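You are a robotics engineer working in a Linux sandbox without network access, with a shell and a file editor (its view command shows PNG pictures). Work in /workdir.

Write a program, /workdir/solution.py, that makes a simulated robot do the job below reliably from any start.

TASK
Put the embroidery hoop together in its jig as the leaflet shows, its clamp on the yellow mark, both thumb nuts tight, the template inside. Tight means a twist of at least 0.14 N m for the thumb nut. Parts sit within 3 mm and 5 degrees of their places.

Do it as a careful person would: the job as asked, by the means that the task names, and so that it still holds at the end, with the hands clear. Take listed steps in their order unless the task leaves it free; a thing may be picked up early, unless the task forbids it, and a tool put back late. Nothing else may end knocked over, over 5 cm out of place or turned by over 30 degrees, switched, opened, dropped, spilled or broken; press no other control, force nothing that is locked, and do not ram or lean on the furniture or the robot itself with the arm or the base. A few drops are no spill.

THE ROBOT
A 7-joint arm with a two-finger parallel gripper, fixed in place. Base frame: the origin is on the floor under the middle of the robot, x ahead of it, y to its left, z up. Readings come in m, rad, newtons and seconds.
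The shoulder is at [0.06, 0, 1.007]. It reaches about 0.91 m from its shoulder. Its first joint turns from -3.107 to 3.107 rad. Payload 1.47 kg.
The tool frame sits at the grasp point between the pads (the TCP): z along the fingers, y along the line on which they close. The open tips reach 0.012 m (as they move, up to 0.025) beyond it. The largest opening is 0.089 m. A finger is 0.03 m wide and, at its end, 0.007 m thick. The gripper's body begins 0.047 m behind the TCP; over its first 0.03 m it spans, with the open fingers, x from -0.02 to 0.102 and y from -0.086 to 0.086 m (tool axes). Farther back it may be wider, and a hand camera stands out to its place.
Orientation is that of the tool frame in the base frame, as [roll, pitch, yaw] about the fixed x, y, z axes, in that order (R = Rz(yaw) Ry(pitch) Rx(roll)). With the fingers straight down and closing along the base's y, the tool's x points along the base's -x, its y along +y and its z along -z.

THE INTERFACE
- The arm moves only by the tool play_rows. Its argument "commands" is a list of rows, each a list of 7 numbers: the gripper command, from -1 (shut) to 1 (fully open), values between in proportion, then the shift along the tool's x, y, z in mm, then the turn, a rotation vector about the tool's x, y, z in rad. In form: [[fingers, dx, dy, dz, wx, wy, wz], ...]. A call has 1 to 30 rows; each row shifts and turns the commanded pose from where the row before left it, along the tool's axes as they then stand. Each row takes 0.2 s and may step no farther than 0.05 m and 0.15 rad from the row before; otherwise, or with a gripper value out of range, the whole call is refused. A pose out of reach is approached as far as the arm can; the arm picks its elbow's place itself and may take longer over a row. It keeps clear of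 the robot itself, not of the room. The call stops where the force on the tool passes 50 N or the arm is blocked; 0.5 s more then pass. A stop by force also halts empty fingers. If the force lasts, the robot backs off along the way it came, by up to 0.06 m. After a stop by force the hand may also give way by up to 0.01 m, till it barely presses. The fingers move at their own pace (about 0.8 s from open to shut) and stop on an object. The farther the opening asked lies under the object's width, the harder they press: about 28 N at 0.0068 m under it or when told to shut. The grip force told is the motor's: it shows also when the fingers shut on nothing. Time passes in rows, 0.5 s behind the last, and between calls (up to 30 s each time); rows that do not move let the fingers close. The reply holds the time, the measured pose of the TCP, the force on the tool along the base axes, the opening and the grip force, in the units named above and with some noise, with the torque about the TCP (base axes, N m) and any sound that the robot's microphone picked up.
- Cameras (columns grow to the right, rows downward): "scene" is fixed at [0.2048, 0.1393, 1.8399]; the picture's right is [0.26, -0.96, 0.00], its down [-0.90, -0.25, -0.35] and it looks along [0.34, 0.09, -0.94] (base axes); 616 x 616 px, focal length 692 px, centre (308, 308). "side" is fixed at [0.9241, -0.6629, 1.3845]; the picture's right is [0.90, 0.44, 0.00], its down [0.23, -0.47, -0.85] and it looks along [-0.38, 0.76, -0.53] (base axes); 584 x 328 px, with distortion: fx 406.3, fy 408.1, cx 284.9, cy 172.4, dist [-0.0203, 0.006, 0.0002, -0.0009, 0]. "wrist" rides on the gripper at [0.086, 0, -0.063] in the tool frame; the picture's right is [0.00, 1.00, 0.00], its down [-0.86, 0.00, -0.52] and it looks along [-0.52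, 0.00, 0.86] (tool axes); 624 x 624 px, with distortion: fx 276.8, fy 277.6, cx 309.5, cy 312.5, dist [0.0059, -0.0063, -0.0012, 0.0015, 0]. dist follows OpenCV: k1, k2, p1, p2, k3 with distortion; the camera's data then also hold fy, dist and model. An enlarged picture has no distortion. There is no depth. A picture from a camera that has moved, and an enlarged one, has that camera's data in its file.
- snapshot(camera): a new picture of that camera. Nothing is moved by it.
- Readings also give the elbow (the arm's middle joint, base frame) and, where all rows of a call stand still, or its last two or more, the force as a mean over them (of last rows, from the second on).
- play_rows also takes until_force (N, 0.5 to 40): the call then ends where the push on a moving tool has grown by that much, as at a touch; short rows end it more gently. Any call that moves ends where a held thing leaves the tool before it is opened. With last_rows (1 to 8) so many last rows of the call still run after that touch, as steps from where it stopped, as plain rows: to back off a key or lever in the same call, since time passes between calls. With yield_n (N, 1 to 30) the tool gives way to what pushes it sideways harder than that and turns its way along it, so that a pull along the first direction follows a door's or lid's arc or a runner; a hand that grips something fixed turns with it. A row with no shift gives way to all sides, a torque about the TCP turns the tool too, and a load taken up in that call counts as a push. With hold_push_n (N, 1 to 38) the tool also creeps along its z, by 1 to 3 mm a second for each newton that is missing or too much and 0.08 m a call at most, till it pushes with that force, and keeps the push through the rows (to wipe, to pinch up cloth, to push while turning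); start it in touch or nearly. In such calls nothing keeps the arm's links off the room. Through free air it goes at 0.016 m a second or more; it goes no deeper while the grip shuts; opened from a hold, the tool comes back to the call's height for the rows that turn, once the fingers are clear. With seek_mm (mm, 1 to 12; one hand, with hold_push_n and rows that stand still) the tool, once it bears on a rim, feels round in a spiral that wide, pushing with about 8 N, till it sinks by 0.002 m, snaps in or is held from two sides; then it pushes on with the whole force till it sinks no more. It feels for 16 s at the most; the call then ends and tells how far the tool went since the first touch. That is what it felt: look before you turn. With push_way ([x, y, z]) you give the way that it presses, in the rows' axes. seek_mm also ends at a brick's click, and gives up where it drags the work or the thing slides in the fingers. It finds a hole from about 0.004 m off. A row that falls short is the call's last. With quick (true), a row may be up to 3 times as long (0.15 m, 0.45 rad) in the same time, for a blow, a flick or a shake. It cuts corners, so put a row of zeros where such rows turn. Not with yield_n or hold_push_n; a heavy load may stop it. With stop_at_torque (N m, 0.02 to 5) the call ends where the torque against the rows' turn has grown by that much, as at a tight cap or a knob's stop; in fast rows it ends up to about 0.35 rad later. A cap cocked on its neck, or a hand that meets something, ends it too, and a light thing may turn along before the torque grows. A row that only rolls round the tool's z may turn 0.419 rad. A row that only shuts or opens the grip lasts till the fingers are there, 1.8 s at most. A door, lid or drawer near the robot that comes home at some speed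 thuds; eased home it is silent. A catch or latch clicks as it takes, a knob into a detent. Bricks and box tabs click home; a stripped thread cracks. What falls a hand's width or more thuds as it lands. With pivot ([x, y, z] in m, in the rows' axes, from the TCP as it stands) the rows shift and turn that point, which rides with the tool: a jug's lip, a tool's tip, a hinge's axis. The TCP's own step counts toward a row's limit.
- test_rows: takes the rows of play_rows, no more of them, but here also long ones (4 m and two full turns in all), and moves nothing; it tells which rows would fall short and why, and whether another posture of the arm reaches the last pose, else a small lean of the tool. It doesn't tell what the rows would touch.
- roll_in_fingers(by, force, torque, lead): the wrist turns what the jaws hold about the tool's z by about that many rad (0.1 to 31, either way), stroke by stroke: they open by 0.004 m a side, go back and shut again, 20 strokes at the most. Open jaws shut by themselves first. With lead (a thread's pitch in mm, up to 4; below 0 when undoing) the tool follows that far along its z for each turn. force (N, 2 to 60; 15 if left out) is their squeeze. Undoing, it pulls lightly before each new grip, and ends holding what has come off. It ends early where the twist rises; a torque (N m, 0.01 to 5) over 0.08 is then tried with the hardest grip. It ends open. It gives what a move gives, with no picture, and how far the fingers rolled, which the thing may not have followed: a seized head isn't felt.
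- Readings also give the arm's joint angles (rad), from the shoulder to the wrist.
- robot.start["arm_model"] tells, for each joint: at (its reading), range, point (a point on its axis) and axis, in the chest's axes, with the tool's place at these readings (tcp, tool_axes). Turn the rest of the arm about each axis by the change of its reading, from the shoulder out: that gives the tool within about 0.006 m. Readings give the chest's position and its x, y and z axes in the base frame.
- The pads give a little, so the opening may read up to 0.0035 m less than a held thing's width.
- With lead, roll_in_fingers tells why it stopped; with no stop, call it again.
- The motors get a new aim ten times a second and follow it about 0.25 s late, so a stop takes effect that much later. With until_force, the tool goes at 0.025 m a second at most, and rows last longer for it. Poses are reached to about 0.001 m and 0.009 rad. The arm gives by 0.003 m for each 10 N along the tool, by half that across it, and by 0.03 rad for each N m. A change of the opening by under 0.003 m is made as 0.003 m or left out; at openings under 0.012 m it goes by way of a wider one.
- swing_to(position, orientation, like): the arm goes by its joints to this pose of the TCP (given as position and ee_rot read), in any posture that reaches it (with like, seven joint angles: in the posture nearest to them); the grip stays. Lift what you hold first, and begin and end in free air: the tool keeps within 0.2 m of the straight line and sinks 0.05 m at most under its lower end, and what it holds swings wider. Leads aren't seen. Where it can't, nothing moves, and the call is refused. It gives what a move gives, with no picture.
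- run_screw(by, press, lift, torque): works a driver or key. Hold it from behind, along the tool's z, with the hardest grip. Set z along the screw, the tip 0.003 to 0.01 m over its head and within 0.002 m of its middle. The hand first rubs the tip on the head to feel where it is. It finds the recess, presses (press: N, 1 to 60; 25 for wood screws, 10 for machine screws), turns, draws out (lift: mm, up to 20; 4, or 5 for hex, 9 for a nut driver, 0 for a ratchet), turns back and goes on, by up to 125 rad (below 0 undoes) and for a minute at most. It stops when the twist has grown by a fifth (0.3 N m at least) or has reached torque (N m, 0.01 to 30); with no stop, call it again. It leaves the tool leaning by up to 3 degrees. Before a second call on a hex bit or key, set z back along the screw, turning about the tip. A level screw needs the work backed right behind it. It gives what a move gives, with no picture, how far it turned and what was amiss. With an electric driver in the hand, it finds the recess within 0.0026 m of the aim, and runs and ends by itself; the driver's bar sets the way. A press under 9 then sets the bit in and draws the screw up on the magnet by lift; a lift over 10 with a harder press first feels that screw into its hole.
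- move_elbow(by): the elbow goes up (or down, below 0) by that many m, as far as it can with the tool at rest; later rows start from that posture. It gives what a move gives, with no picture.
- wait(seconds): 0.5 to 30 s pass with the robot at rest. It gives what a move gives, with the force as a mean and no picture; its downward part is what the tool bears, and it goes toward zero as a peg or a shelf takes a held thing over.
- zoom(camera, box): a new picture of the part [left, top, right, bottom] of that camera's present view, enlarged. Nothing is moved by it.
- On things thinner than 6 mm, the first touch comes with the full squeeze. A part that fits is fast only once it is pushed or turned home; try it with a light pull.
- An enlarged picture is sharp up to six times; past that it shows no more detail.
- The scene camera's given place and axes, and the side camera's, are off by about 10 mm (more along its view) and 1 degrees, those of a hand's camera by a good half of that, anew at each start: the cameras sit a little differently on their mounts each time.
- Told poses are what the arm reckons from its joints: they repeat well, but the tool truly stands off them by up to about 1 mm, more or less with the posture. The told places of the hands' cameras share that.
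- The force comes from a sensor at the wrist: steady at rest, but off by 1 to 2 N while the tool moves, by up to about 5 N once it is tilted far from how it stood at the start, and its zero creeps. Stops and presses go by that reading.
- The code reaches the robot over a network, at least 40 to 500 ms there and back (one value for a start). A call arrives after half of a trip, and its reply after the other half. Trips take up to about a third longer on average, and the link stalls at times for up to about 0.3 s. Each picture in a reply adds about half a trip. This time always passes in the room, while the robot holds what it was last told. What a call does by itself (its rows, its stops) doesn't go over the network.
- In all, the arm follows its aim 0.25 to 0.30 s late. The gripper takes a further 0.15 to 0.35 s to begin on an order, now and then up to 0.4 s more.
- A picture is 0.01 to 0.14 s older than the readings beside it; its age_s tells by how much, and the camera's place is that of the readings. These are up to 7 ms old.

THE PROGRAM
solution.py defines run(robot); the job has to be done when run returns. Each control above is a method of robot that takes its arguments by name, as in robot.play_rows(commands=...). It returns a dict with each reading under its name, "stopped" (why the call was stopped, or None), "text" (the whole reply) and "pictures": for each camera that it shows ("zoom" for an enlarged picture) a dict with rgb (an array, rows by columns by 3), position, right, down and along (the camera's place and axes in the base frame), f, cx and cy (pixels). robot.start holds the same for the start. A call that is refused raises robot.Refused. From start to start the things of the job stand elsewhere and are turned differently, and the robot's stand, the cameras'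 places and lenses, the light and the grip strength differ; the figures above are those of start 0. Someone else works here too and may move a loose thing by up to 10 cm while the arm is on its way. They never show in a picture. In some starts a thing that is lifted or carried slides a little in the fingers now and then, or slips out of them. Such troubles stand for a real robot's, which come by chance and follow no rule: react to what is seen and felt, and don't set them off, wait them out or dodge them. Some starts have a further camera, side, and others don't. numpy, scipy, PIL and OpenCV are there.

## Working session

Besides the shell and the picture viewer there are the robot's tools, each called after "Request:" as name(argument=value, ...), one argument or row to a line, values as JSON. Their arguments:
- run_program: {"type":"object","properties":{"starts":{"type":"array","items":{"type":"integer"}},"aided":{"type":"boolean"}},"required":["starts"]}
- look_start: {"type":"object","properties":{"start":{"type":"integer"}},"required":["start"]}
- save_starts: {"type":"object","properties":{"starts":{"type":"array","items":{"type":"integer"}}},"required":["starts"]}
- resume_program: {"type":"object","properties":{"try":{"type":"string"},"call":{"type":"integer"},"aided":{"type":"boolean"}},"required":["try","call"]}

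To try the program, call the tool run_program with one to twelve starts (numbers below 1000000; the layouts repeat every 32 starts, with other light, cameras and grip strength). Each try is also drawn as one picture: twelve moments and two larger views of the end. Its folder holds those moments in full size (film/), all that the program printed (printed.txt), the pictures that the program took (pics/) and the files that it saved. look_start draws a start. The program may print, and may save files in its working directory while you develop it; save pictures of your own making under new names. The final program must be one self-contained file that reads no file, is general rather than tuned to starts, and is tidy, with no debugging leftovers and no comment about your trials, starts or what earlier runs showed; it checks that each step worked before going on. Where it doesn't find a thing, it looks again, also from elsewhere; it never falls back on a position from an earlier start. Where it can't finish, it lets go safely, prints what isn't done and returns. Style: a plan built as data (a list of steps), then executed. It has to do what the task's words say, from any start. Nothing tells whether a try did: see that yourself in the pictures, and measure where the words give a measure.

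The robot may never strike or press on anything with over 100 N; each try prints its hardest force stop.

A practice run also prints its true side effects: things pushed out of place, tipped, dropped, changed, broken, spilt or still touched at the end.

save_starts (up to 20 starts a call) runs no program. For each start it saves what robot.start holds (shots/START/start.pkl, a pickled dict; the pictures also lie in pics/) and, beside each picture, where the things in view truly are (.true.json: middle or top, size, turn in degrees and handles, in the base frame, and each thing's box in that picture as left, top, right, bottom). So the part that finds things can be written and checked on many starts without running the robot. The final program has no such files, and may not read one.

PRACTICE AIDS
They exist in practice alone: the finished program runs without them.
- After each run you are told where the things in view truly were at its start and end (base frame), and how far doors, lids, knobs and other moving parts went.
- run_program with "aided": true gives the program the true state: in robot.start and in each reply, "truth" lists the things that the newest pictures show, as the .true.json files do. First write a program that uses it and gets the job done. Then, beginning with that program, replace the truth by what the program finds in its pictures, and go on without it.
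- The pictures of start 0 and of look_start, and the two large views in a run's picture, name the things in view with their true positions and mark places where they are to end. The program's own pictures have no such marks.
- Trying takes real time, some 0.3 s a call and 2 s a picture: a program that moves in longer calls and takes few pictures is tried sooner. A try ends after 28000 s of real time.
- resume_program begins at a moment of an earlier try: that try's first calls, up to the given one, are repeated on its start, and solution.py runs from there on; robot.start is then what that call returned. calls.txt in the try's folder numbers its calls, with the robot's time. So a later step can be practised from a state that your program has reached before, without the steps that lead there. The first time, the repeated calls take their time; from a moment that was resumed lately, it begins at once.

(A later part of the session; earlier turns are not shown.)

```bash
cd /workdir; ls; wc -l src/*.py; grep -n "check hoop arm\|check thumb\|true_up\|slide" runs/015_start14/log.txt | head -40
```

```text
dev
pics
runs
shots
solution.py
src
start0
   70 src/a_geom.py
  189 src/b_solids.py
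  222 src/c_parts.py
  387 src/d_vision.py
  236 src/e_arm.py
  461 src/f_job.py
  301 src/g_plan.py
 1866 total
44:check hoop arm 0.9 [0.5 0.6 0.1 | 0.0 -0.0 -0.2] middle off [-1.   0.5] ov20
57:check hoop arm 0.89 [0.7 0.5 0.1 | -0.0 -0.0 0.6] middle off [1.8 1.4] ov27
74:check thumb nut 0.97 [0.3 -0.3 0.0 | 0.0 0.0 0.0] middle off [ 0.2 -0.8] ov34
91:check thumb nut 0.91 [0.1 0.2 0.0 | -0.0 0.0 -0.0] middle off [-0.2 -0.3] ov41
107:check thumb nut 0.92 [0.2 0.2 0.0 | -0.0 -0.0 -0.0] middle off [ 0.2 -0.3] ov52
109:check thumb nut 0.9 [0.2 -0.2 0.0 | -0.0 -0.0 0.0] middle off [ 0.4 -0.7] ov54
111:check hoop arm 0.87 [-0.3 -0.0 0.1 | 0.0 -0.0 1.3] middle off [-0.4 -0.1] ov56
113:check hoop arm 0.89 [0.2 -1.0 0.1 | 0.0 -0.0 4.1] middle off [0.2 0.7] ov58
```

```bash
cd /workdir; cat src/g_plan.py
```

```text
# ---------------------------------------------------------------- the job

MOST_TRIES = 36
FIRM_TWIST = 0.19
LEAST_TWIST = 0.16


class Step:
    """One part to put in. seat: its place in the jig's frame; on: the part that it fits into (None: the jig);
    play: how far it can lie aside there. Heights above the seat: where it first meets that (entry), below which
    that guides it (caught) and where it is let go (free). All in mm. screwed: whether it is then turned tight."""

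    def __init__(self, words, part, seat, on, play, entry, caught, free=0.0, screwed=False):
        self.words, self.part, self.seat, self.on, self.screwed = words, part, seat, on, screwed
        self.play, self.entry, self.caught, self.free = play * MM, entry * MM, caught * MM, free * MM
        self.turns = [spin(a) for a in np.arange(0, 6.2, part.period or np.pi / 6)]


class Assembly(Workplace):
    """Carries out steps, checks them, and finds a part again that went astray."""

    def __init__(self, robot):
        super().__init__(robot)
        self.surveys = self.blockings = self.slides = 0

    def base(self, step):
        return next((t for t in self.placed.values() if t.part is step.on), None)

    def seat(self, step):
        """The step's seat, by where the thing that it fits into was last seen."""
        base = self.base(step)
        if base is None:
            return self.jig @ step.seat
        return (pose(base.pose[:3, 3], self.jig[:3, :3]) if base.part is OUTER else base.pose) @ step.seat

    def is_at_seat(self, step, T, height):
        """Whether a pose is that of the step's seat, or at most so much higher."""
        error = min((inv(self.seat(step) @ turn) @ T for turn in step.turns), key=lambda E: abs(heading(E)))
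        x, y, z = error[:3, 3]
        askew = 0.05 if step.part is OUTER and step not in self.placed else 0.08
        return (np.hypot(x, y) < step.play + 1.2 * MM and -2 * MM < z < height
                and tilt(error) < max(0.02, 1.3 * MM / step.part.radius)
                and (not step.part.period or abs(heading(error)) < askew))

    def track_base(self, step, views, part_body):
        """Measures where the thing lies that the step's part fits into, if it shows; what sits on it moves along."""
        base = self.base(step)
        if base is None:
            return
        T, quality = locate(views, base.part, [base.pose], region((0.004, 0.004, 0), (0, 0, 0.02)),
                            (2 * MM, 0.05 * MM, 0.0005, 0.01), self.bodies(base) + [part_body])
        note("base", round(quality, 2), show(inv(self.jig) @ T), draw("base", views, [(base.part.solids, T), part_body], self.bodies(base)))  # DEV
        if quality < 0.25:
            return
        moved = shift(*T[:2, 3], base.pose[2, 3]) @ spin(heading(T)) @ inv(base.pose)
        for other, thing in self.placed.items():
            if thing is base or other.on is base.part is INNER:
                thing.pose = moved @ thing.pose

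    def put_in(self, step, turn):
        """Carries the held part over its seat and lowers it until it is caught there."""
        arm, part = self.arm, step.part
        for dx, dy in ((0, 0), (0, 0), (0.8, 0), (-0.8, 0), (0, 0.8), (0, -0.8)):
            self.travel(self.raised(self.seat(step) @ turn @ inv(self.grip)))
            views = self.pictures_of(np.r_[apply(arm.pose @ self.grip, part.corners),
                                           apply(self.seat(step), part.corners)])
            self.measure_grip(views)
            self.track_base(step, views, (part.solids, arm.pose @ self.grip))
            seat = self.seat(step) @ turn
            goal = seat @ shift(dx * MM, dy * MM) @ inv(self.grip)
            if not self.suits(step, goal):
                raise Trouble(f"the {part.name} sits askew in the fingers")
            self.travel(self.raised(goal))
            above = shift(z=step.entry + 0.003) @ goal
            if not arm.feel(above, 6):
                arm.settle(above, self.grip[:3, 3])
                note("above", show(inv(seat) @ arm.pose @ self.grip))  # DEV
                for force in (4, 8):
                    met = arm.feel(shift(z=step.free or -1.5 * MM) @ goal, force, step=1.2 * MM)
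                    height = (inv(seat) @ arm.pose @ self.grip)[2, 3]
                    note("lowered", show(inv(seat) @ arm.pose @ self.grip), met, arm.reply["contact_force"], arm.reply["moment"])  # DEV
                    if not met or height < step.free + 1.2 * MM or step.screwed and height < step.caught:
                        break
                if height < step.caught:
                    return
            self.rise(0.012 * UP)
        raise Trouble(f"the {part.name} doesn't go in")

    def suits(self, step, goal):
        """Whether the hand can take that pose at the seat, as the part now sits in the fingers."""
        fingers = apply(shift(z=step.free) @ goal, finger_points(self.arm.opening))
        return (self.kinematics.solve(goal) is not None and gaps(fingers, self.obstacles()).min() > -1.5 * MM
                and self.room([goal], hand_points(self.arm.opening)) > 3 * MM
                and not (step.screwed and np.pi - tilt(goal) > 0.07))

    def over_stud(self, step):
        """The hand's pose round a nut on its stud, closing along the jig."""
        tips = apply(self.jig @ step.seat, (0, 0, 6.5 * MM))
        return downward(tips, heading(self.jig) + np.pi / 2) @ shift(z=-tip_reach(0.022))

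    def screw_down(self, step, nut):
        """Turns a nut down its stud until the twist is met twice. The fingers are centred on the stud's
        proper place before each run and at the end, which also brings the hoop back to the jig's middle."""
        arm, goal = self.arm, self.over_stud(step)
        if self.held is None:
            self.travel(self.raised(goal))
            arm.open_to(0.036)
            if arm.feel(goal, 6):
                raise Trouble("the fingers don't get round the thumb nut")
        else:
            nut.pose, self.held = arm.pose @ self.grip, None
            arm.screw(3.0, FIRM_TWIST)
        turned, stops = 0.0, 0
        for _ in range(12):
            arm.move(goal, self.kinematics.turn(arm.aim, goal), step=0.006)
            arm.settle(goal, (0, 0, tip_reach(0.022)))
            if stops == 2:
                arm.shut()
                return
            if turned > 70:
                break
            rolled, tight = arm.screw(2.0 if stops else 13.0, FIRM_TWIST if turned < 45 else LEAST_TWIST)
            turned, stops = turned + rolled, stops + 1 if tight else 0
        raise Trouble("the thumb nut doesn't get tight")

    def sits(self, step, thing, directions):
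        """Looks whether a part is in its seat, in doubt from further sides (None: from where the hand is)."""
        part = step.part
        for direction in directions:
            if direction is not None:
                self.stand_over(apply(step.seat, part.middle * [1, 1, 0]), direction, 0.07)
            views = self.pictures_of(apply(self.seat(step), part.corners))
            self.track_base(step, views, (part.solids, self.seat(step)))
            seat, others = self.seat(step), self.bodies(thing)
            flat = locate(views, part, [seat], region((0.003, 0.003, 0), (0, 0, 0.1 * bool(part.period))), FLAT, others)
            T, quality = likeliest([flat, fit(views, part, flat[0], LEANING, 2 * MM, others)], 0.08)
            note("check", part.name, round(quality, 2), show(inv(seat) @ T), "middle off", ((apply(inv(self.jig @ step.seat) @ T, part.middle) - part.middle) / MM)[:2].round(1), draw("check", views, [(part.solids, T)], others))  # DEV
            if quality > FAIR_MATCH and self.is_at_seat(step, T, 1.6 * MM):
                thing.pose = shift(*T[:2, 3], seat[2, 3]) @ spin(heading(T))
                return True
        return False

    def fetch(self, step, wanted):
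        """The loose part for a step that lies nearest its seat; the board is surveyed if none is known."""
        if not any(t.part is step.part for t in self.loose):
            self.survey(wanted, (0.0, 0.9, -0.9)[self.surveys % 3], 0.02 * (self.surveys % 2 and self.surveys > 1))
            self.surveys += 1
        things = [t for t in self.loose if t.part is step.part]
        if not things:
            raise Trouble(f"no {step.part.name} is in sight")
        return min(things, key=lambda t: norm(t.middle - apply(self.seat(step), step.part.middle)))

    def do(self, step, wanted):
        """Puts a part in its seat and checks it, or lays it down for a better grasp."""
        thing = self.fetch(step, wanted)
        if self.is_at_seat(step, thing.pose, step.caught if step.screwed else 1.6 * MM):
            self.lose_track(thing)
        else:
            free = shift(z=step.free) @ self.seat(step)
            seat = self.pick(thing, [free @ turn for turn in step.turns])
            if seat is None:
                self.put_aside()
                return
            self.put_in(step, inv(free) @ seat)
        if step.screwed:
            self.screw_down(step, thing)
        self.let_go()
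        if not self.sits(step, thing, (0.4, 2.7) if step.part is OUTER else (None, 0.4, 2.7)):
            raise Trouble(f"the {step.part.name} isn't in its seat")
        self.placed[step], self.astray = thing, None

    def free_hand(self):
        """Rises, and lays down what the hand still holds or notes where a part left it.
        An arm that was blocked, or whose wrist has turned over, takes up its usual posture again."""
        arm = self.arm
        if self.held is not None:
            arm.held_width = None
            arm.shut()
        if self.held is not None and arm.opening > MM:
            arm.held_width = arm.opening
            self.rise(0.012 * UP)
        elif self.held is not None or self.lack_of_height(arm.aim) > 3 * MM:
            self.let_go()
        if self.blockings > 1 or arm.reply["joint angles"][WRIST_BEND] < 0:
            self.blockings = 0
            arm.swing(self.lookout(self.kinematics.bearing(self.jig)))
        if self.held is not None:
            self.put_aside()

    def recover(self):
        """Frees the hand, finds a part that is astray and makes sure of those in the jig."""
        self.free_hand()
        thing = self.astray
        if thing is not None:
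            found = self.look_for(thing)
            self.astray = None
            if found:
                self.loose.append(thing)
            else:
                self.loose = []
                self.mistaken.append(thing)
            if not found or norm(thing.middle - self.jig[:3, 3]) < 0.15:
                self.audit()

    def audit(self):
        """Checks the parts in the jig; one that is out of its seat counts as not done."""
        for step, thing in reversed(list(self.placed.items())):
            self.arm.open_to(FULL_OPENING)
            self.stand_over((0, 0, 0), np.pi / 2, 0.09)
            if not self.sits(step, thing, (None, 0.4, 2.7)):
                self.astray = self.placed.pop(step)
                raise Trouble(f"the {step.part.name} is out of its seat")

    def true_up(self):
        """Slides the finished hoop by its inner ring, if that brings its parts nearer their places.
        Tells whether it did."""
        here = np.array([thing.middle for thing in self.placed.values()])
        there = np.array([apply(self.jig @ step.seat, step.part.middle) for step in self.placed])
        levers = (here - here.mean(0)) * [1, 1, 0]
        angle = np.cross(levers, there - here)[:, 2].sum() / (levers ** 2).sum()
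        slide = shift(*there.mean(0)[:2]) @ spin(angle) @ shift(*-here.mean(0)[:2])
        before, after = (np.linalg.norm((points - there)[:, :2], axis=1).max() for points in (here, apply(slide, here)))
        note("true up", round(before / MM, 1), round(after / MM, 1), show(inv(self.jig) @ slide @ self.jig))  # DEV
        if before < max(1.8 * MM, after + 0.6 * MM) or self.slides == 3:
            return False
        self.slides += 1
        self.slide_hoop(slide)
        return True

    def slide_hoop(self, slide):
        arm, ring = self.arm, next(t for t in self.placed.values() if t.part is INNER)
        grasp, T, _ = self.choose(ring, [ring.pose])
        if grasp is None:
            return
        goal, tips = T @ grasp.pose, (0, 0, tip_reach(grasp.width))
        self.travel(self.raised(goal))
        arm.open_to(grasp.opening)
        if not arm.feel(goal, 5):
            arm.settle(goal, tips)
            arm.shut()
            arm.settle(slide @ goal, tips)
            for thing in self.placed.values():
                thing.pose = slide @ thing.pose
        self.let_go()

    def carry_out(self, steps):
        """Finds the jig, does the steps in their order and checks the whole; tries again after a trouble."""
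        calibrated = False
        for _ in range(MOST_TRIES):
            try:
                if not calibrated:
                    self.jig = self.find_jig()
                    self.calibrate()
                    calibrated = True
                self.recover()
                waiting = [step for step in steps if step not in self.placed]
                if waiting:
                    note("==", waiting[0].words, self.arm.reply["time"])  # DEV
                    self.do(waiting[0], [step.part for step in waiting])
                else:
                    self.audit()
                    if not self.true_up():
                        return
            except Trouble as trouble:
                print(f"Trouble: {trouble}")
                self.blockings += isinstance(trouble, Blocked)

    def withdraw(self):
        """Leaves the hand empty and well above the work."""
        for move in (self.free_hand, lambda: self.travel(self.lookout(self.kinematics.bearing(self.jig)))):
            try:
                move()
            except Trouble as trouble:
                print(f"Trouble: {trouble}")


def plan():
    """The leaflet's steps."""
    on_ear = [spin(turn) @ shift(STUD_X * MM, 0, EAR_TOP * MM) for turn in (0, np.pi)]
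    on_arm = [seat @ shift(z=ARM_THICKNESS * MM) for seat in on_ear]
    return [
        Step("the outer ring in the jig, its clamp on the yellow mark", OUTER, shift(), None, 2.6, entry=10, caught=5),
        Step("the inner ring in the outer ring", INNER, shift(), OUTER, 0.8, entry=11, caught=9, free=6.5),
        Step("the right arm on its ear", ARM, on_ear[0], INNER, 0.7, entry=12, caught=3),
        Step("the left arm on its ear", ARM, on_ear[1], INNER, 0.7, entry=12, caught=3),
        Step("the right thumb nut, tight", NUT, on_arm[0], INNER, 0.3, entry=9.5, caught=7.3, screwed=True),
        Step("the left thumb nut, tight", NUT, on_arm[1], INNER, 0.3, entry=9.5, caught=7.3, screwed=True),
        Step("the template inside the hoop", TEMPLATE, shift(), INNER, 1.0, entry=17.5, caught=4),
    ]


def run(robot):
    job, steps = Assembly(robot), plan()
    job.carry_out(steps)
    if job.jig is not None:
        job.withdraw()
    for step in steps:
        if step not in job.placed:
            print(f"Not done: {step.words}")
```

```bash
cd /workdir; cat src/f_job.py
```

```text
# ---------------------------------------------------------------- the workplace

JIG_HEIGHT = 0.762
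CARRY_HEIGHT = 0.05
LOOK_BACK = 0.06
MOST_ROLL = 2.6
SURE_MATCH = 0.8
FAIR_MATCH = 0.55
FLAT = (0.01, 0.1 * MM, 0.001, 0.2)
LEANING = (0.01, 0.005, 0.2, 0.2)


class Thing:
    def __init__(self, part, T):
        self.part, self.pose = part, T
        self.home, self.failed, self.looks = None, [], 0

    @property
    def body(self):
        return self.part.solids, self.pose

    @property
    def middle(self):
        return apply(self.pose, self.part.middle)

    @property
    def corners(self):
        return apply(self.pose, self.part.corners)

    def misgiving(self, T):
        """A cost for a pose of the hand like one that has failed."""
        return 4 * sum(distance < 0.012 and angle < 0.4 for distance, angle in (apart(F, T) for F in self.failed))

    def coincides(self, other):
        return (norm(self.middle - other.middle) < 0.015 and self.part is other.part
                or np.median(gaps(apply(self.pose, self.part.points), [other.body])) < 0.001)


class Workplace:
    """What is known of the jig and the parts, and the ways to look at them and to move among them.
    A part is loose, held, placed, or astray while it is unsure where it lies."""

    def __init__(self, robot):
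        self.arm = Arm(robot)
        self.kinematics = self.arm.kinematics
        self.jig = None
        self.loose, self.placed, self.mistaken = [], {}, []
        self.held = self.grip = self.astray = None

    def things(self, without=None):
        return [t for t in self.loose + list(self.placed.values()) if t is not without]

    def bodies(self, without=None):
        return [(JIG.solids, self.jig)] + [t.body for t in self.things(without)]

    def obstacles(self, without=None):
        return self.bodies(without) + [(BOARD + ARM_REST, self.jig)]

    def lose_track(self, thing):
        self.loose = [t for t in self.loose if t is not thing]
        self.astray = thing

    # ------------------------------------------------------------ getting about

    def moving_points(self):
        points = hand_points(self.arm.opening)
        return points if self.held is None else np.r_[points, apply(self.grip, self.held.part.corners)]

    def room(self, poses, points):
        """The least distance from the tall things round the board."""
        swept = np.concatenate([apply(T, points) for T in poses])
        return gaps(swept, [(LEAFLET + BESIDE_BOARD, self.jig)]).min()

    def lack_of_height(self, T):
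        return max(0.0, self.jig[2, 3] + CARRY_HEIGHT - apply(T, self.moving_points())[:, 2].min())

    def raised(self, T):
        return self.kinematics.within_reach(shift(z=self.lack_of_height(T)) @ T)

    def in_front(self, T):
        x, y, z = apply(inv(self.jig), T[:3, 3])
        drawn = apply(self.jig, (np.clip(x, -0.2, 0.3), min(y, -0.05), z))
        return self.kinematics.within_reach(pose(drawn, T[:3, :3]))

    def rise(self, way):
        """Comes up to the height for carrying, at first slowly along the given way."""
        arm = self.arm
        if self.lack_of_height(arm.aim) > 3 * MM:
            arm.move(self.kinematics.within_reach(shift(*way) @ arm.aim), step=0.007)
            arm.move(self.raised(arm.aim), step=0.018)

    def travel(self, goal):
        """Goes up, across and down to the goal, by way of the board's front where the straight way is narrow."""
        start, end = self.raised(self.arm.aim), self.raised(goal)
        ways = [[start, *first, *second, end]
                for first in ([], [self.in_front(start)]) for second in ([], [self.in_front(end)])]
        points = self.moving_points()

        def clearance(way):
            poses = [between(A, B, share, self.kinematics.turn(A, B))
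                     for A, B in zip(way, way[1:]) for share in np.linspace(0, 1, 12)]
            return min(self.room(poses, points), 0.03)

        for T in max(ways, key=clearance) + [goal]:
            if max(apart(self.arm.aim, T)) > 1e-4:
                self.arm.move(T, self.kinematics.turn(self.arm.aim, T), 0.045 if self.held is None else 0.03)

    def outward(self, point):
        """The heading, in the jig's frame, from the shoulder to a point of that frame."""
        return self.kinematics.bearing(self.jig @ shift(*point)) - heading(self.jig)

    def stand_over(self, point, direction, distance, lean=0.0):
        """Points the hand at a place of the jig's frame, from so far along the tool."""
        self.travel(self.kinematics.within_reach(self.jig @ downward(point, direction, lean) @ shift(z=-distance)))

    def look_at(self, point, direction, distance, lean=0.0):
        self.stand_over(point, direction, distance, lean)
        self.arm.rest()
        return self.arm.snapshot()

    def pictures_of(self, points):
        self.arm.rest()
        return [self.arm.snapshot(), self.arm.zoom(points)]

    def lookout(self, bearing):
        x, y, _ = self.kinematics.shoulder + apply(spin(bearing), (0.42, 0, 0))
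        return downward((x, y, JIG_HEIGHT + 0.33), bearing)

    # ------------------------------------------------------------ finding the jig

    def find_jig(self):
        """Brings the hand high over the jig. Returns the jig's rough pose."""
        arm, start = self.arm, self.arm.robot.start["pictures"]
        views = [View(p, camera_pose(p)) for name, p in start.items() if name != "wrist"]
        views.append(arm.wrist_view(start["wrist"]))
        for bearing in (0.0, 0.7, -0.7, None):
            jig, quality = likeliest([spot_jig(view, JIG_HEIGHT) for view in views], 0)
            if quality > 0.5:
                arm.swing(self.lookout(self.kinematics.bearing(jig)))
                return level(jig)
            if bearing is not None:
                arm.swing(self.lookout(bearing))
                scene = arm.robot.snapshot(camera="scene")["pictures"]["scene"]
                views = [View(scene, camera_pose(scene)), arm.snapshot()]
        raise Trouble("the jig isn't in sight")

    def calibrate(self):
        """Measures the jig's pose and the wrist camera's true mount from views all round the jig."""
        views, sightings = [], []
        for direction, distance, lean in ((0, 0.17, 0), (0.3, 0.11, 0.35), (1.57, 0.12, 0), (1.57, 0.15, 0.3),
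                                          (2.85, 0.11, 0.35), (3.14, 0.17, 0)):
            view = self.look_at((0, -0.02, 0), direction, distance, lean)
            jig, quality = spot_jig(view, self.jig[2, 3])
            if quality > 0.45:
                views.append(view)
                sightings.append(jig)
        if len(views) < 4:
            raise Trouble("the jig doesn't show clearly")
        jig, mount = first_mount(views, sightings, self.arm.mount)
        for view in views:
            view.camera = view.tool @ mount
        jig, mount = refine_mount(views, jig, mount)
        note("jig", jig[:3, 3].round(4), np.degrees(heading(jig)).round(2), "mount", (mount[:3, 3] / MM).round(1), [round(match([v], JIG, level(jig)), 2) for v in views])  # DEV
        if match(views, JIG, level(jig)) < FAIR_MATCH:
            raise Trouble("the views of the jig don't agree")
        self.jig, self.arm.mount = level(jig), mount
        self.arm.gains = white_balance(views, self.jig)

    # ------------------------------------------------------------ finding the parts

    def sightings(self, view, part, floor):
        """Where a view shows something like the part on a level, apart from known things of its colour."""
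        fixed = {"pale": JIG_PINS + LEAFLET, "brass": MARK, "green": []}[part.colour]
        known = [t.body for t in self.things() if t.part.colour == part.colour or t.part is OUTER and part is NUT]
        return [(score, Thing(part, T)) for score, T in spot(view, part, self.jig, floor, [(fixed, self.jig)] + known)]

    def survey(self, wanted, turn, lift):
        """Finds the loose parts from above the middle and both ends of the board."""
        self.arm.open_to(FULL_OPENING)
        self.loose, missing, found = [], list(wanted), []
        for point, lean in (((0.27, -0.05, 0), 0.3), ((0, -0.15, 0), 0.1), ((-0.25, -0.06, 0), 0.2)):
            view = self.look_at(point, self.outward(point) + turn, 0.27, lean)
            for part in dict.fromkeys(wanted):
                found += self.sightings(view, part, lift + (REST_Z if part is ARM else BOARD_Z))
        found = [(score - 0.25 * sum(map(thing.coincides, self.mistaken)), thing) for score, thing in found]
        for score, thing in sorted(found, key=lambda f: -f[0]):
            points = apply(thing.pose, thing.part.points)
            taken = any(norm(t.middle - thing.middle) < 0.02 or np.median(gaps(points, [t.body])) < 0.006
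                        for t in self.loose)
            if thing.part in missing and score > 0.3 and not taken:
                missing.remove(thing.part)
                self.loose.append(thing)
                note("survey", thing.part.name, round(score, 2), show(inv(self.jig) @ thing.pose))  # DEV

    def credited(self, thing, T, quality):
        """A fit, with a lower match if the part would float, sink into something, or be another known one."""
        gap = gaps(apply(T, thing.part.points), self.obstacles(thing)).min()
        if any(map(Thing(thing.part, T).coincides, self.things(thing))):
            quality = 0.0
        return T, quality * np.interp(gap / MM, (-5, -2, 4, 10), (0.75, 1, 1, 0.8))

    def measure(self, thing, views, span=0.012):
        """Measures a lying part: as it lay, flat in one of its postures, or leaning. Returns the match."""
        part, others = thing.part, self.bodies(thing)

        def found(starts, turn, slope=0.0, keep=1):
            spans = region((span, span, 0.05 * slope), (slope, slope, turn))
            return self.credited(thing, *locate(views, part, starts, spans, LEANING if slope else FLAT, others, keep=keep))

        def laid(T, floor, turn=0.0, tip=0.0):
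            height = self.jig[2, 3] + floor
            middle = views[0].meets(apply(T, part.middle), height + part.middle[2])
            return part.resting(spin(heading(T) + turn) @ pose(turn=(tip, 0, 0)), middle, height)

        turn = 0.15 if part.period or abs(thing.pose[2, 2]) < 0.6 else 0.0
        fits = [found([thing.pose], turn)]
        if fits[0][1] < SURE_MATCH or part is NUT:
            floors = (BOARD_Z, REST_Z if part is ARM else 0.0, TABLE_Z)
            for floor in floors[:1 + 2 * (fits[0][1] < SURE_MATCH)]:
                fits.append(found([laid(thing.pose, floor, *posture) for posture in part.postures], 0.2,
                                  keep=min(3, len(part.postures))))
        best = likeliest(fits, 0.02)
        fits = [best, self.credited(thing, *fit(views, part, best[0], LEANING, 2 * MM, others))]
        if likeliest(fits)[1] < SURE_MATCH:
            starts = [best[0], thing.pose] + [laid(thing.pose, 0.005, *posture) for posture in part.postures]
            fits.append(found(starts, 0.2, min(0.4, 0.02 / part.radius), keep=3))
        T, quality = likeliest(fits, 0.06)
        note("measure", part.name, round(quality, 2), show(inv(self.jig) @ part.unspun(T, thing.pose)), [round(float(f[1]), 2) for f in fits], versus(self, part, T), draw("measure", views, [(part.solids, T)], others))  # DEV
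        if quality > FAIR_MATCH:
            thing.pose = part.unspun(T, thing.pose)
        return quality

    def inspect(self, thing):
        """Measures a loose part from where the hand is."""
        if self.measure(thing, self.pictures_of(thing.corners)) <= FAIR_MATCH:
            self.lose_track(thing)
            raise Trouble(f"the {thing.part.name} isn't where it was seen")

    def views_round(self, point, turns):
        x, y, _ = apply(inv(self.jig), point)
        middle = np.array([x, min(y, 0.04), 0.0])
        directions = self.outward(middle) + np.array(turns) * np.copysign(1, -self.kinematics.roll(self.arm.aim))
        return [self.look_at(middle + apply(spin(a), (0.03, 0, 0)), a, 0.13, -0.1) for a in directions]

    def recognise(self, thing, views):
        """Seeks a part, however it lies, under its last pose and wherever the views show its colour.
        Returns the best find and its match."""
        part, guesses = thing.part, []
        seen = [f for view in views for floor in (BOARD_Z, 0.0, EAR_TOP * MM) for f in self.sightings(view, part, floor)]
        for _, guess in sorted(seen, key=lambda f: 1.5 * norm(f[1].middle - thing.middle) - f[0]):
            if len(guesses) < 7 and all(norm(guess.middle - other.middle) > 0.012 for other in guesses):
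                guesses.append(guess)
        turns = (0, np.pi) if part is ARM else (0,)
        starts = [g.part.resting(g.pose @ spin(a), g.middle, g.pose[2, 3]) for g in guesses for a in turns]
        starts += [part.resting(level(thing.pose), thing.middle, self.jig[2, 3] + floor) for floor in (-0.008, 0.015)]
        reach, slope = min(0.025, 0.006 + part.radius / 2), min(0.35, 0.018 / part.radius)
        spans = region((reach, reach, 0.015), (slope, slope, 0.3 * bool(part.period and part is not OUTER)))
        finds = sorted((search(views, part, T, spans, self.bodies(), tries=2500) for T in starts), key=lambda f: -f[1])
        tried = []
        for T, _ in finds:
            guess = Thing(part, part.unspun(T, thing.pose))
            if len(tried) < 4 and all(max(apart(T, t.pose)) > 0.1 or apart(T, t.pose)[0] > 0.005 for t, _ in tried):
                tried.append((guess, self.measure(guess, [self.arm.zoom(guess.corners, 0.012)] + views, 0.005)))
                if tried[-1][1] > SURE_MATCH - 0.05:
                    break
        return likeliest(tried, 0)

    def look_for(self, thing):
        """Finds a part again that fell, was moved or was left askew. Tells whether it did."""
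        self.arm.open_to(FULL_OPENING)
        for _ in range(2):
            thing.looks += 1
            turns = ((1.3, -1.3), (0.3, -1.9), (1.9, -0.5))[(thing.looks - 1) % 3]
            guess, quality = self.recognise(thing, self.views_round(thing.middle, turns))
            if quality > FAIR_MATCH:
                thing.pose = guess.pose
                return True
        return False

    # ------------------------------------------------------------ taking and leaving

    def strain(self, T, opening, near):
        """How awkward a pose of the hand is: for the wrist, and by how near it comes to other things."""
        roll = abs(self.kinematics.roll(T))
        if roll > MOST_ROLL or tilt(T) < 1.9:
            return np.inf
        points = hand_points(opening)
        gap = gaps(apply(T, points), near).min()
        if gap < 0.3 * MM:
            return np.inf
        fingers = finger_points(opening)
        above = gaps(apply(T, np.concatenate([fingers - back * UP for back in (0.005, 0.013, 0.026)])), near).min()
        room = self.room([T, T @ shift(z=-LOOK_BACK)], points)
        joints = None if above < 0.3 * MM or room < 3 * MM else self.kinematics.solve(T)
        if joints is None:
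            return np.inf
        return (0.1 * roll ** 2 + 3 * max(0.0, roll - 2.2) + 3 * max(0.0, 0.5 - joints[WRIST_BEND])
                + 0.6 * max(0.0, 3 - min(gap, above) / MM) + 0.1 * max(0.0, 25 - room / MM))

    def choose(self, thing, seats):
        """The best grasp of a part, with the part's pose (of those that look alike) and the seat that go with it.
        The seat is None if the part has to be laid down elsewhere first, the grasp if there is no room for any."""
        part, near = thing.part, self.obstacles(thing)
        alike = [thing.pose @ spin(a) for a in np.arange(0, 6.2, part.period or 7)]
        best = (np.inf, (None, thing.pose, None))
        for grasp in sorted(part.grasps, key=lambda g: g.cost):
            if grasp.cost > best[0]:
                break
            taking, T = min(((self.strain(T @ grasp.pose, grasp.opening, near), T) for T in alike), key=lambda f: f[0])
            taking += grasp.cost + thing.misgiving(T @ grasp.pose)
            if taking < best[0]:
                options = [(self.strain(S @ grasp.pose, grasp.width + 0.008, near), S) for S in seats if grasp.direct]
                putting, seat = min(options + [(20, None)], key=lambda f: f[0])
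                if taking + putting < best[0]:
                    best = (taking + putting, (grasp, T, seat))
        if best[1][0]: note("choose", part.name, round(best[0], 2), show(best[1][0].pose), "rolls", round(self.kinematics.roll(best[1][1] @ best[1][0].pose), 2), best[1][2] is not None and round(self.kinematics.roll(best[1][2] @ best[1][0].pose), 2))  # DEV
        return best[1]

    def drag_clear(self, nut):
        """Draws a nut out of a corner, with the shut fingers pressed on its top."""
        arm, near, heights = self.arm, self.obstacles(), apply(nut.pose, NUT.points)[:, 2]
        angles = np.arange(24) * np.pi / 12
        ways = np.c_[np.cos(angles), np.sin(angles), np.zeros(24)]
        foot, top = np.r_[nut.middle[:2], heights.min()], np.r_[nut.middle[:2], heights.max()]

        def crowding(middle, radius):
            return np.mean(gaps(np.concatenate([middle + radius * ways + z * UP for z in (0.005, 0.013)]), near) < MM)

        def hindrance(way):
            return (sum(12 * crowding(foot + share * way, 0.008) for share in (0.2, 0.4, 0.6, 0.8, 1.0))
                    + sum(6 * crowding(foot + way, radius) for radius in (0.017, 0.025)))

        def cost(option):
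            way, T = option
            strain = max(self.strain(shift(*share * way - MM * UP) @ T, 0.0, near) for share in (0, 0.3, 1))
            return hindrance(way) + strain + nut.misgiving(T) + 300 * norm(apply(T, (0, 0, tip_reach(0))) - top)

        options = [(way, downward(top, a) @ shift(x, y, -tip_reach(0))) for way in sorted(0.028 * ways, key=hindrance)[:4]
                   for a in angles[::2] for x, y in ((0, 0), (0.012, 0), (-0.012, 0), (0, 0.006), (0, -0.006))]
        way, T = min(options, key=cost)
        note("drag", cost((way, T)), (way @ self.jig[:3, :3] / MM).round(0), show(inv(self.jig) @ T))  # DEV
        if cost((way, T)) < np.inf:
            nut.failed.append(T)
            self.travel(self.raised(T))
            arm.shut()
            if not arm.feel(shift(z=0.007) @ T, 5) and arm.feel(shift(z=-0.004) @ T, 4, step=1.2 * MM):
                note("drag from", show(inv(T) @ arm.pose), arm.reply["contact_force"])  # DEV
                arm.move(shift(z=-1.5 * MM) @ arm.aim)
                note("drag pressed", show(inv(T) @ arm.pose), arm.reply["contact_force"])  # DEV
                arm.feel(shift(*way) @ arm.aim, 12, step=0.003)
                note("drag to", show(inv(T) @ arm.pose), arm.reply["contact_force"])  # DEV
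            self.rise(0.012 * UP)

    def reach_for(self, thing, seats):
        """Brings the open fingers round a loose part. Returns the grasp and the seat that suits it."""
        arm = self.arm

        def still_there(tolerance):
            expected = thing.pose @ grasp.pose
            self.inspect(thing)
            tips = [apply(T, finger_points(grasp.width)) for T in (expected, thing.pose @ grasp.pose)]
            return np.linalg.norm(tips[0] - tips[1], axis=1).max() < tolerance

        for _ in range(4):
            grasp, thing.pose, seat = self.choose(thing, seats)
            if grasp is None:
                break
            self.travel(self.kinematics.within_reach(thing.pose @ grasp.pose @ shift(z=-LOOK_BACK)))
            arm.open_to(grasp.opening)
            if not still_there(0.01) or self.strain(thing.pose @ grasp.pose, grasp.opening, self.obstacles(thing)) > 99:
                continue
            goal = thing.pose @ grasp.pose
            arm.move(self.kinematics.within_reach(goal @ shift(z=-0.035)), step=0.015)
            met = arm.feel(goal, 5, step=0.003)
            if not met and still_there(3.5 * MM):
                arm.settle(thing.pose @ grasp.pose, (0, 0, tip_reach(grasp.width)), 0.6 * MM)
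                return grasp, seat
            note("reach failed", met, show(inv(goal) @ arm.pose))  # DEV
            thing.failed += [goal] * met
            self.rise(-0.025 * arm.aim[:3, 2])
        self.lose_track(thing)
        if thing.part is NUT:
            self.drag_clear(thing)
        raise Trouble(f"the fingers don't get round the {thing.part.name}")

    def pick(self, thing, seats):
        """Takes a loose part and lifts it. Returns the seat that suits the grasp."""
        arm, part = self.arm, thing.part
        grasp, seat = self.reach_for(thing, seats)
        thing.home = thing.pose if thing.home is None else thing.home
        self.grip = inv(arm.pose) @ thing.pose
        self.lose_track(thing)
        arm.shut()
        note("shut", part.name, arm.opening, arm.reply["grasp_force"], arm.reply["contact_force"], show(inv(grasp.pose) @ inv(self.grip)))  # DEV
        if not arm.grips(grasp.width):
            thing.failed.append(arm.pose)
            raise Trouble(f"the fingers missed the {part.name}")
        self.held, arm.held_width = thing, arm.opening
        self.rise(0.012 * UP)
        self.measure_grip(self.pictures_of(apply(arm.pose @ self.grip, part.corners)))
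        return seat

    def measure_grip(self, views):
        """Measures how the held part sits in the fingers; it may have slid or turned."""
        part, tool = self.held.part, views[0].tool
        before = tool @ self.grip
        pivot = apply(inv(self.grip), (0, 0, tip_reach(self.arm.opening) - 0.005))
        sigma = (1 * MM, 2 * MM, 0.03, 0.03)
        fits = [fit(views, part, before, sigma, 1.5 * MM, pivot=pivot)]
        for shifts, turns in (((0.005, 0.001, 0.008), (0.03, 0.08, 0.03)), ((0.008, 0.002, 0.012), (0.2, 0.35, 0.15))):
            if likeliest(fits)[1] < 0.9:
                fits.append(locate(views, part, [before], region(shifts, turns, tool), sigma, pivot=pivot, tries=2500))
        T, quality = likeliest(fits)
        note("grip", part.name, [round(float(f[1]), 2) for f in fits], "change", show(inv(before) @ part.unspun(T, before)), "w", self.arm.opening, draw("grip", views, [(part.solids, T)]))  # DEV
        if quality < 0.4:
            raise Trouble(f"the {part.name} doesn't show as it should in the fingers")
        self.grip = inv(tool) @ T

    def let_go(self):
        """Opens the fingers a little and draws them out of the way."""
        arm = self.arm
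        if self.held is not None:
            self.held.pose, self.held = arm.pose @ self.grip, None
        arm.open_to(arm.opening + 0.009)
        self.rise(-0.02 * arm.aim[:3, 2])

    def free_place(self, thing):
        """The hand's pose that lays the held part on its rest, or on a free patch of the board,
        as nearly upright as the hand can lean."""
        part, near = thing.part, self.obstacles()
        up = self.grip[:3, 2] if abs(self.grip[1, 2]) < 0.7 else -UP
        lean = np.arctan2(up[0], -up[2])
        up = apply(pose(turn=(0, lean - np.clip(lean, -0.3, 0.7 if part is NUT else 1.2), 0)), up) @ self.grip[:3, :3]
        tipped = pose(turn=unit(np.cross(up, UP)) * np.arccos(np.clip(up[2], -1, 1)))
        places = [self.jig @ part.resting(spin(turn) @ tipped, (x, y), BOARD_Z)
                  for x in np.arange(-0.28, 0.15, 0.04) for y in (-0.15, -0.185, -0.215)
                  for turn in np.arange(0, 6.2, np.pi / 6)]

        def cost(T):
            points = apply(T @ shift(z=3 * MM), part.points)
            free = gaps(points, self.bodies() + [(ARM_REST, self.jig)]).min()
            if free < 0.01 or apply(inv(self.jig), points)[:, 1].min() < -0.265:
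                return np.inf
            above = shift(z=0.01) @ T @ inv(self.grip)
            return (self.strain(above, self.arm.opening + 0.008, near) + 100 * max(0.0, 0.035 - free)
                    + 2 * norm(above[:3, 3] - self.arm.aim[:3, 3]))

        on_rest = part is ARM and abs((inv(self.jig) @ thing.home)[2, 3] - REST_Z) < 0.6 * MM
        place = thing.home if on_rest and cost(shift(z=0.012) @ thing.home) < np.inf else min(places, key=cost)
        return place @ inv(self.grip)

    def put_aside(self):
        """Lays the held part down so that it can be taken afresh."""
        arm, place = self.arm, self.free_place(self.held)
        under_fingers = apply(inv(self.jig) @ place, finger_points(arm.opening))[:, 2].min() - BOARD_Z
        self.travel(self.raised(place))
        if not arm.feel(self.kinematics.within_reach(shift(z=0.012) @ place), 4):
            arm.feel(shift(z=max(-0.005, 1.5 * MM - under_fingers)) @ place, 4, step=1.5 * MM)
        self.let_go()
```

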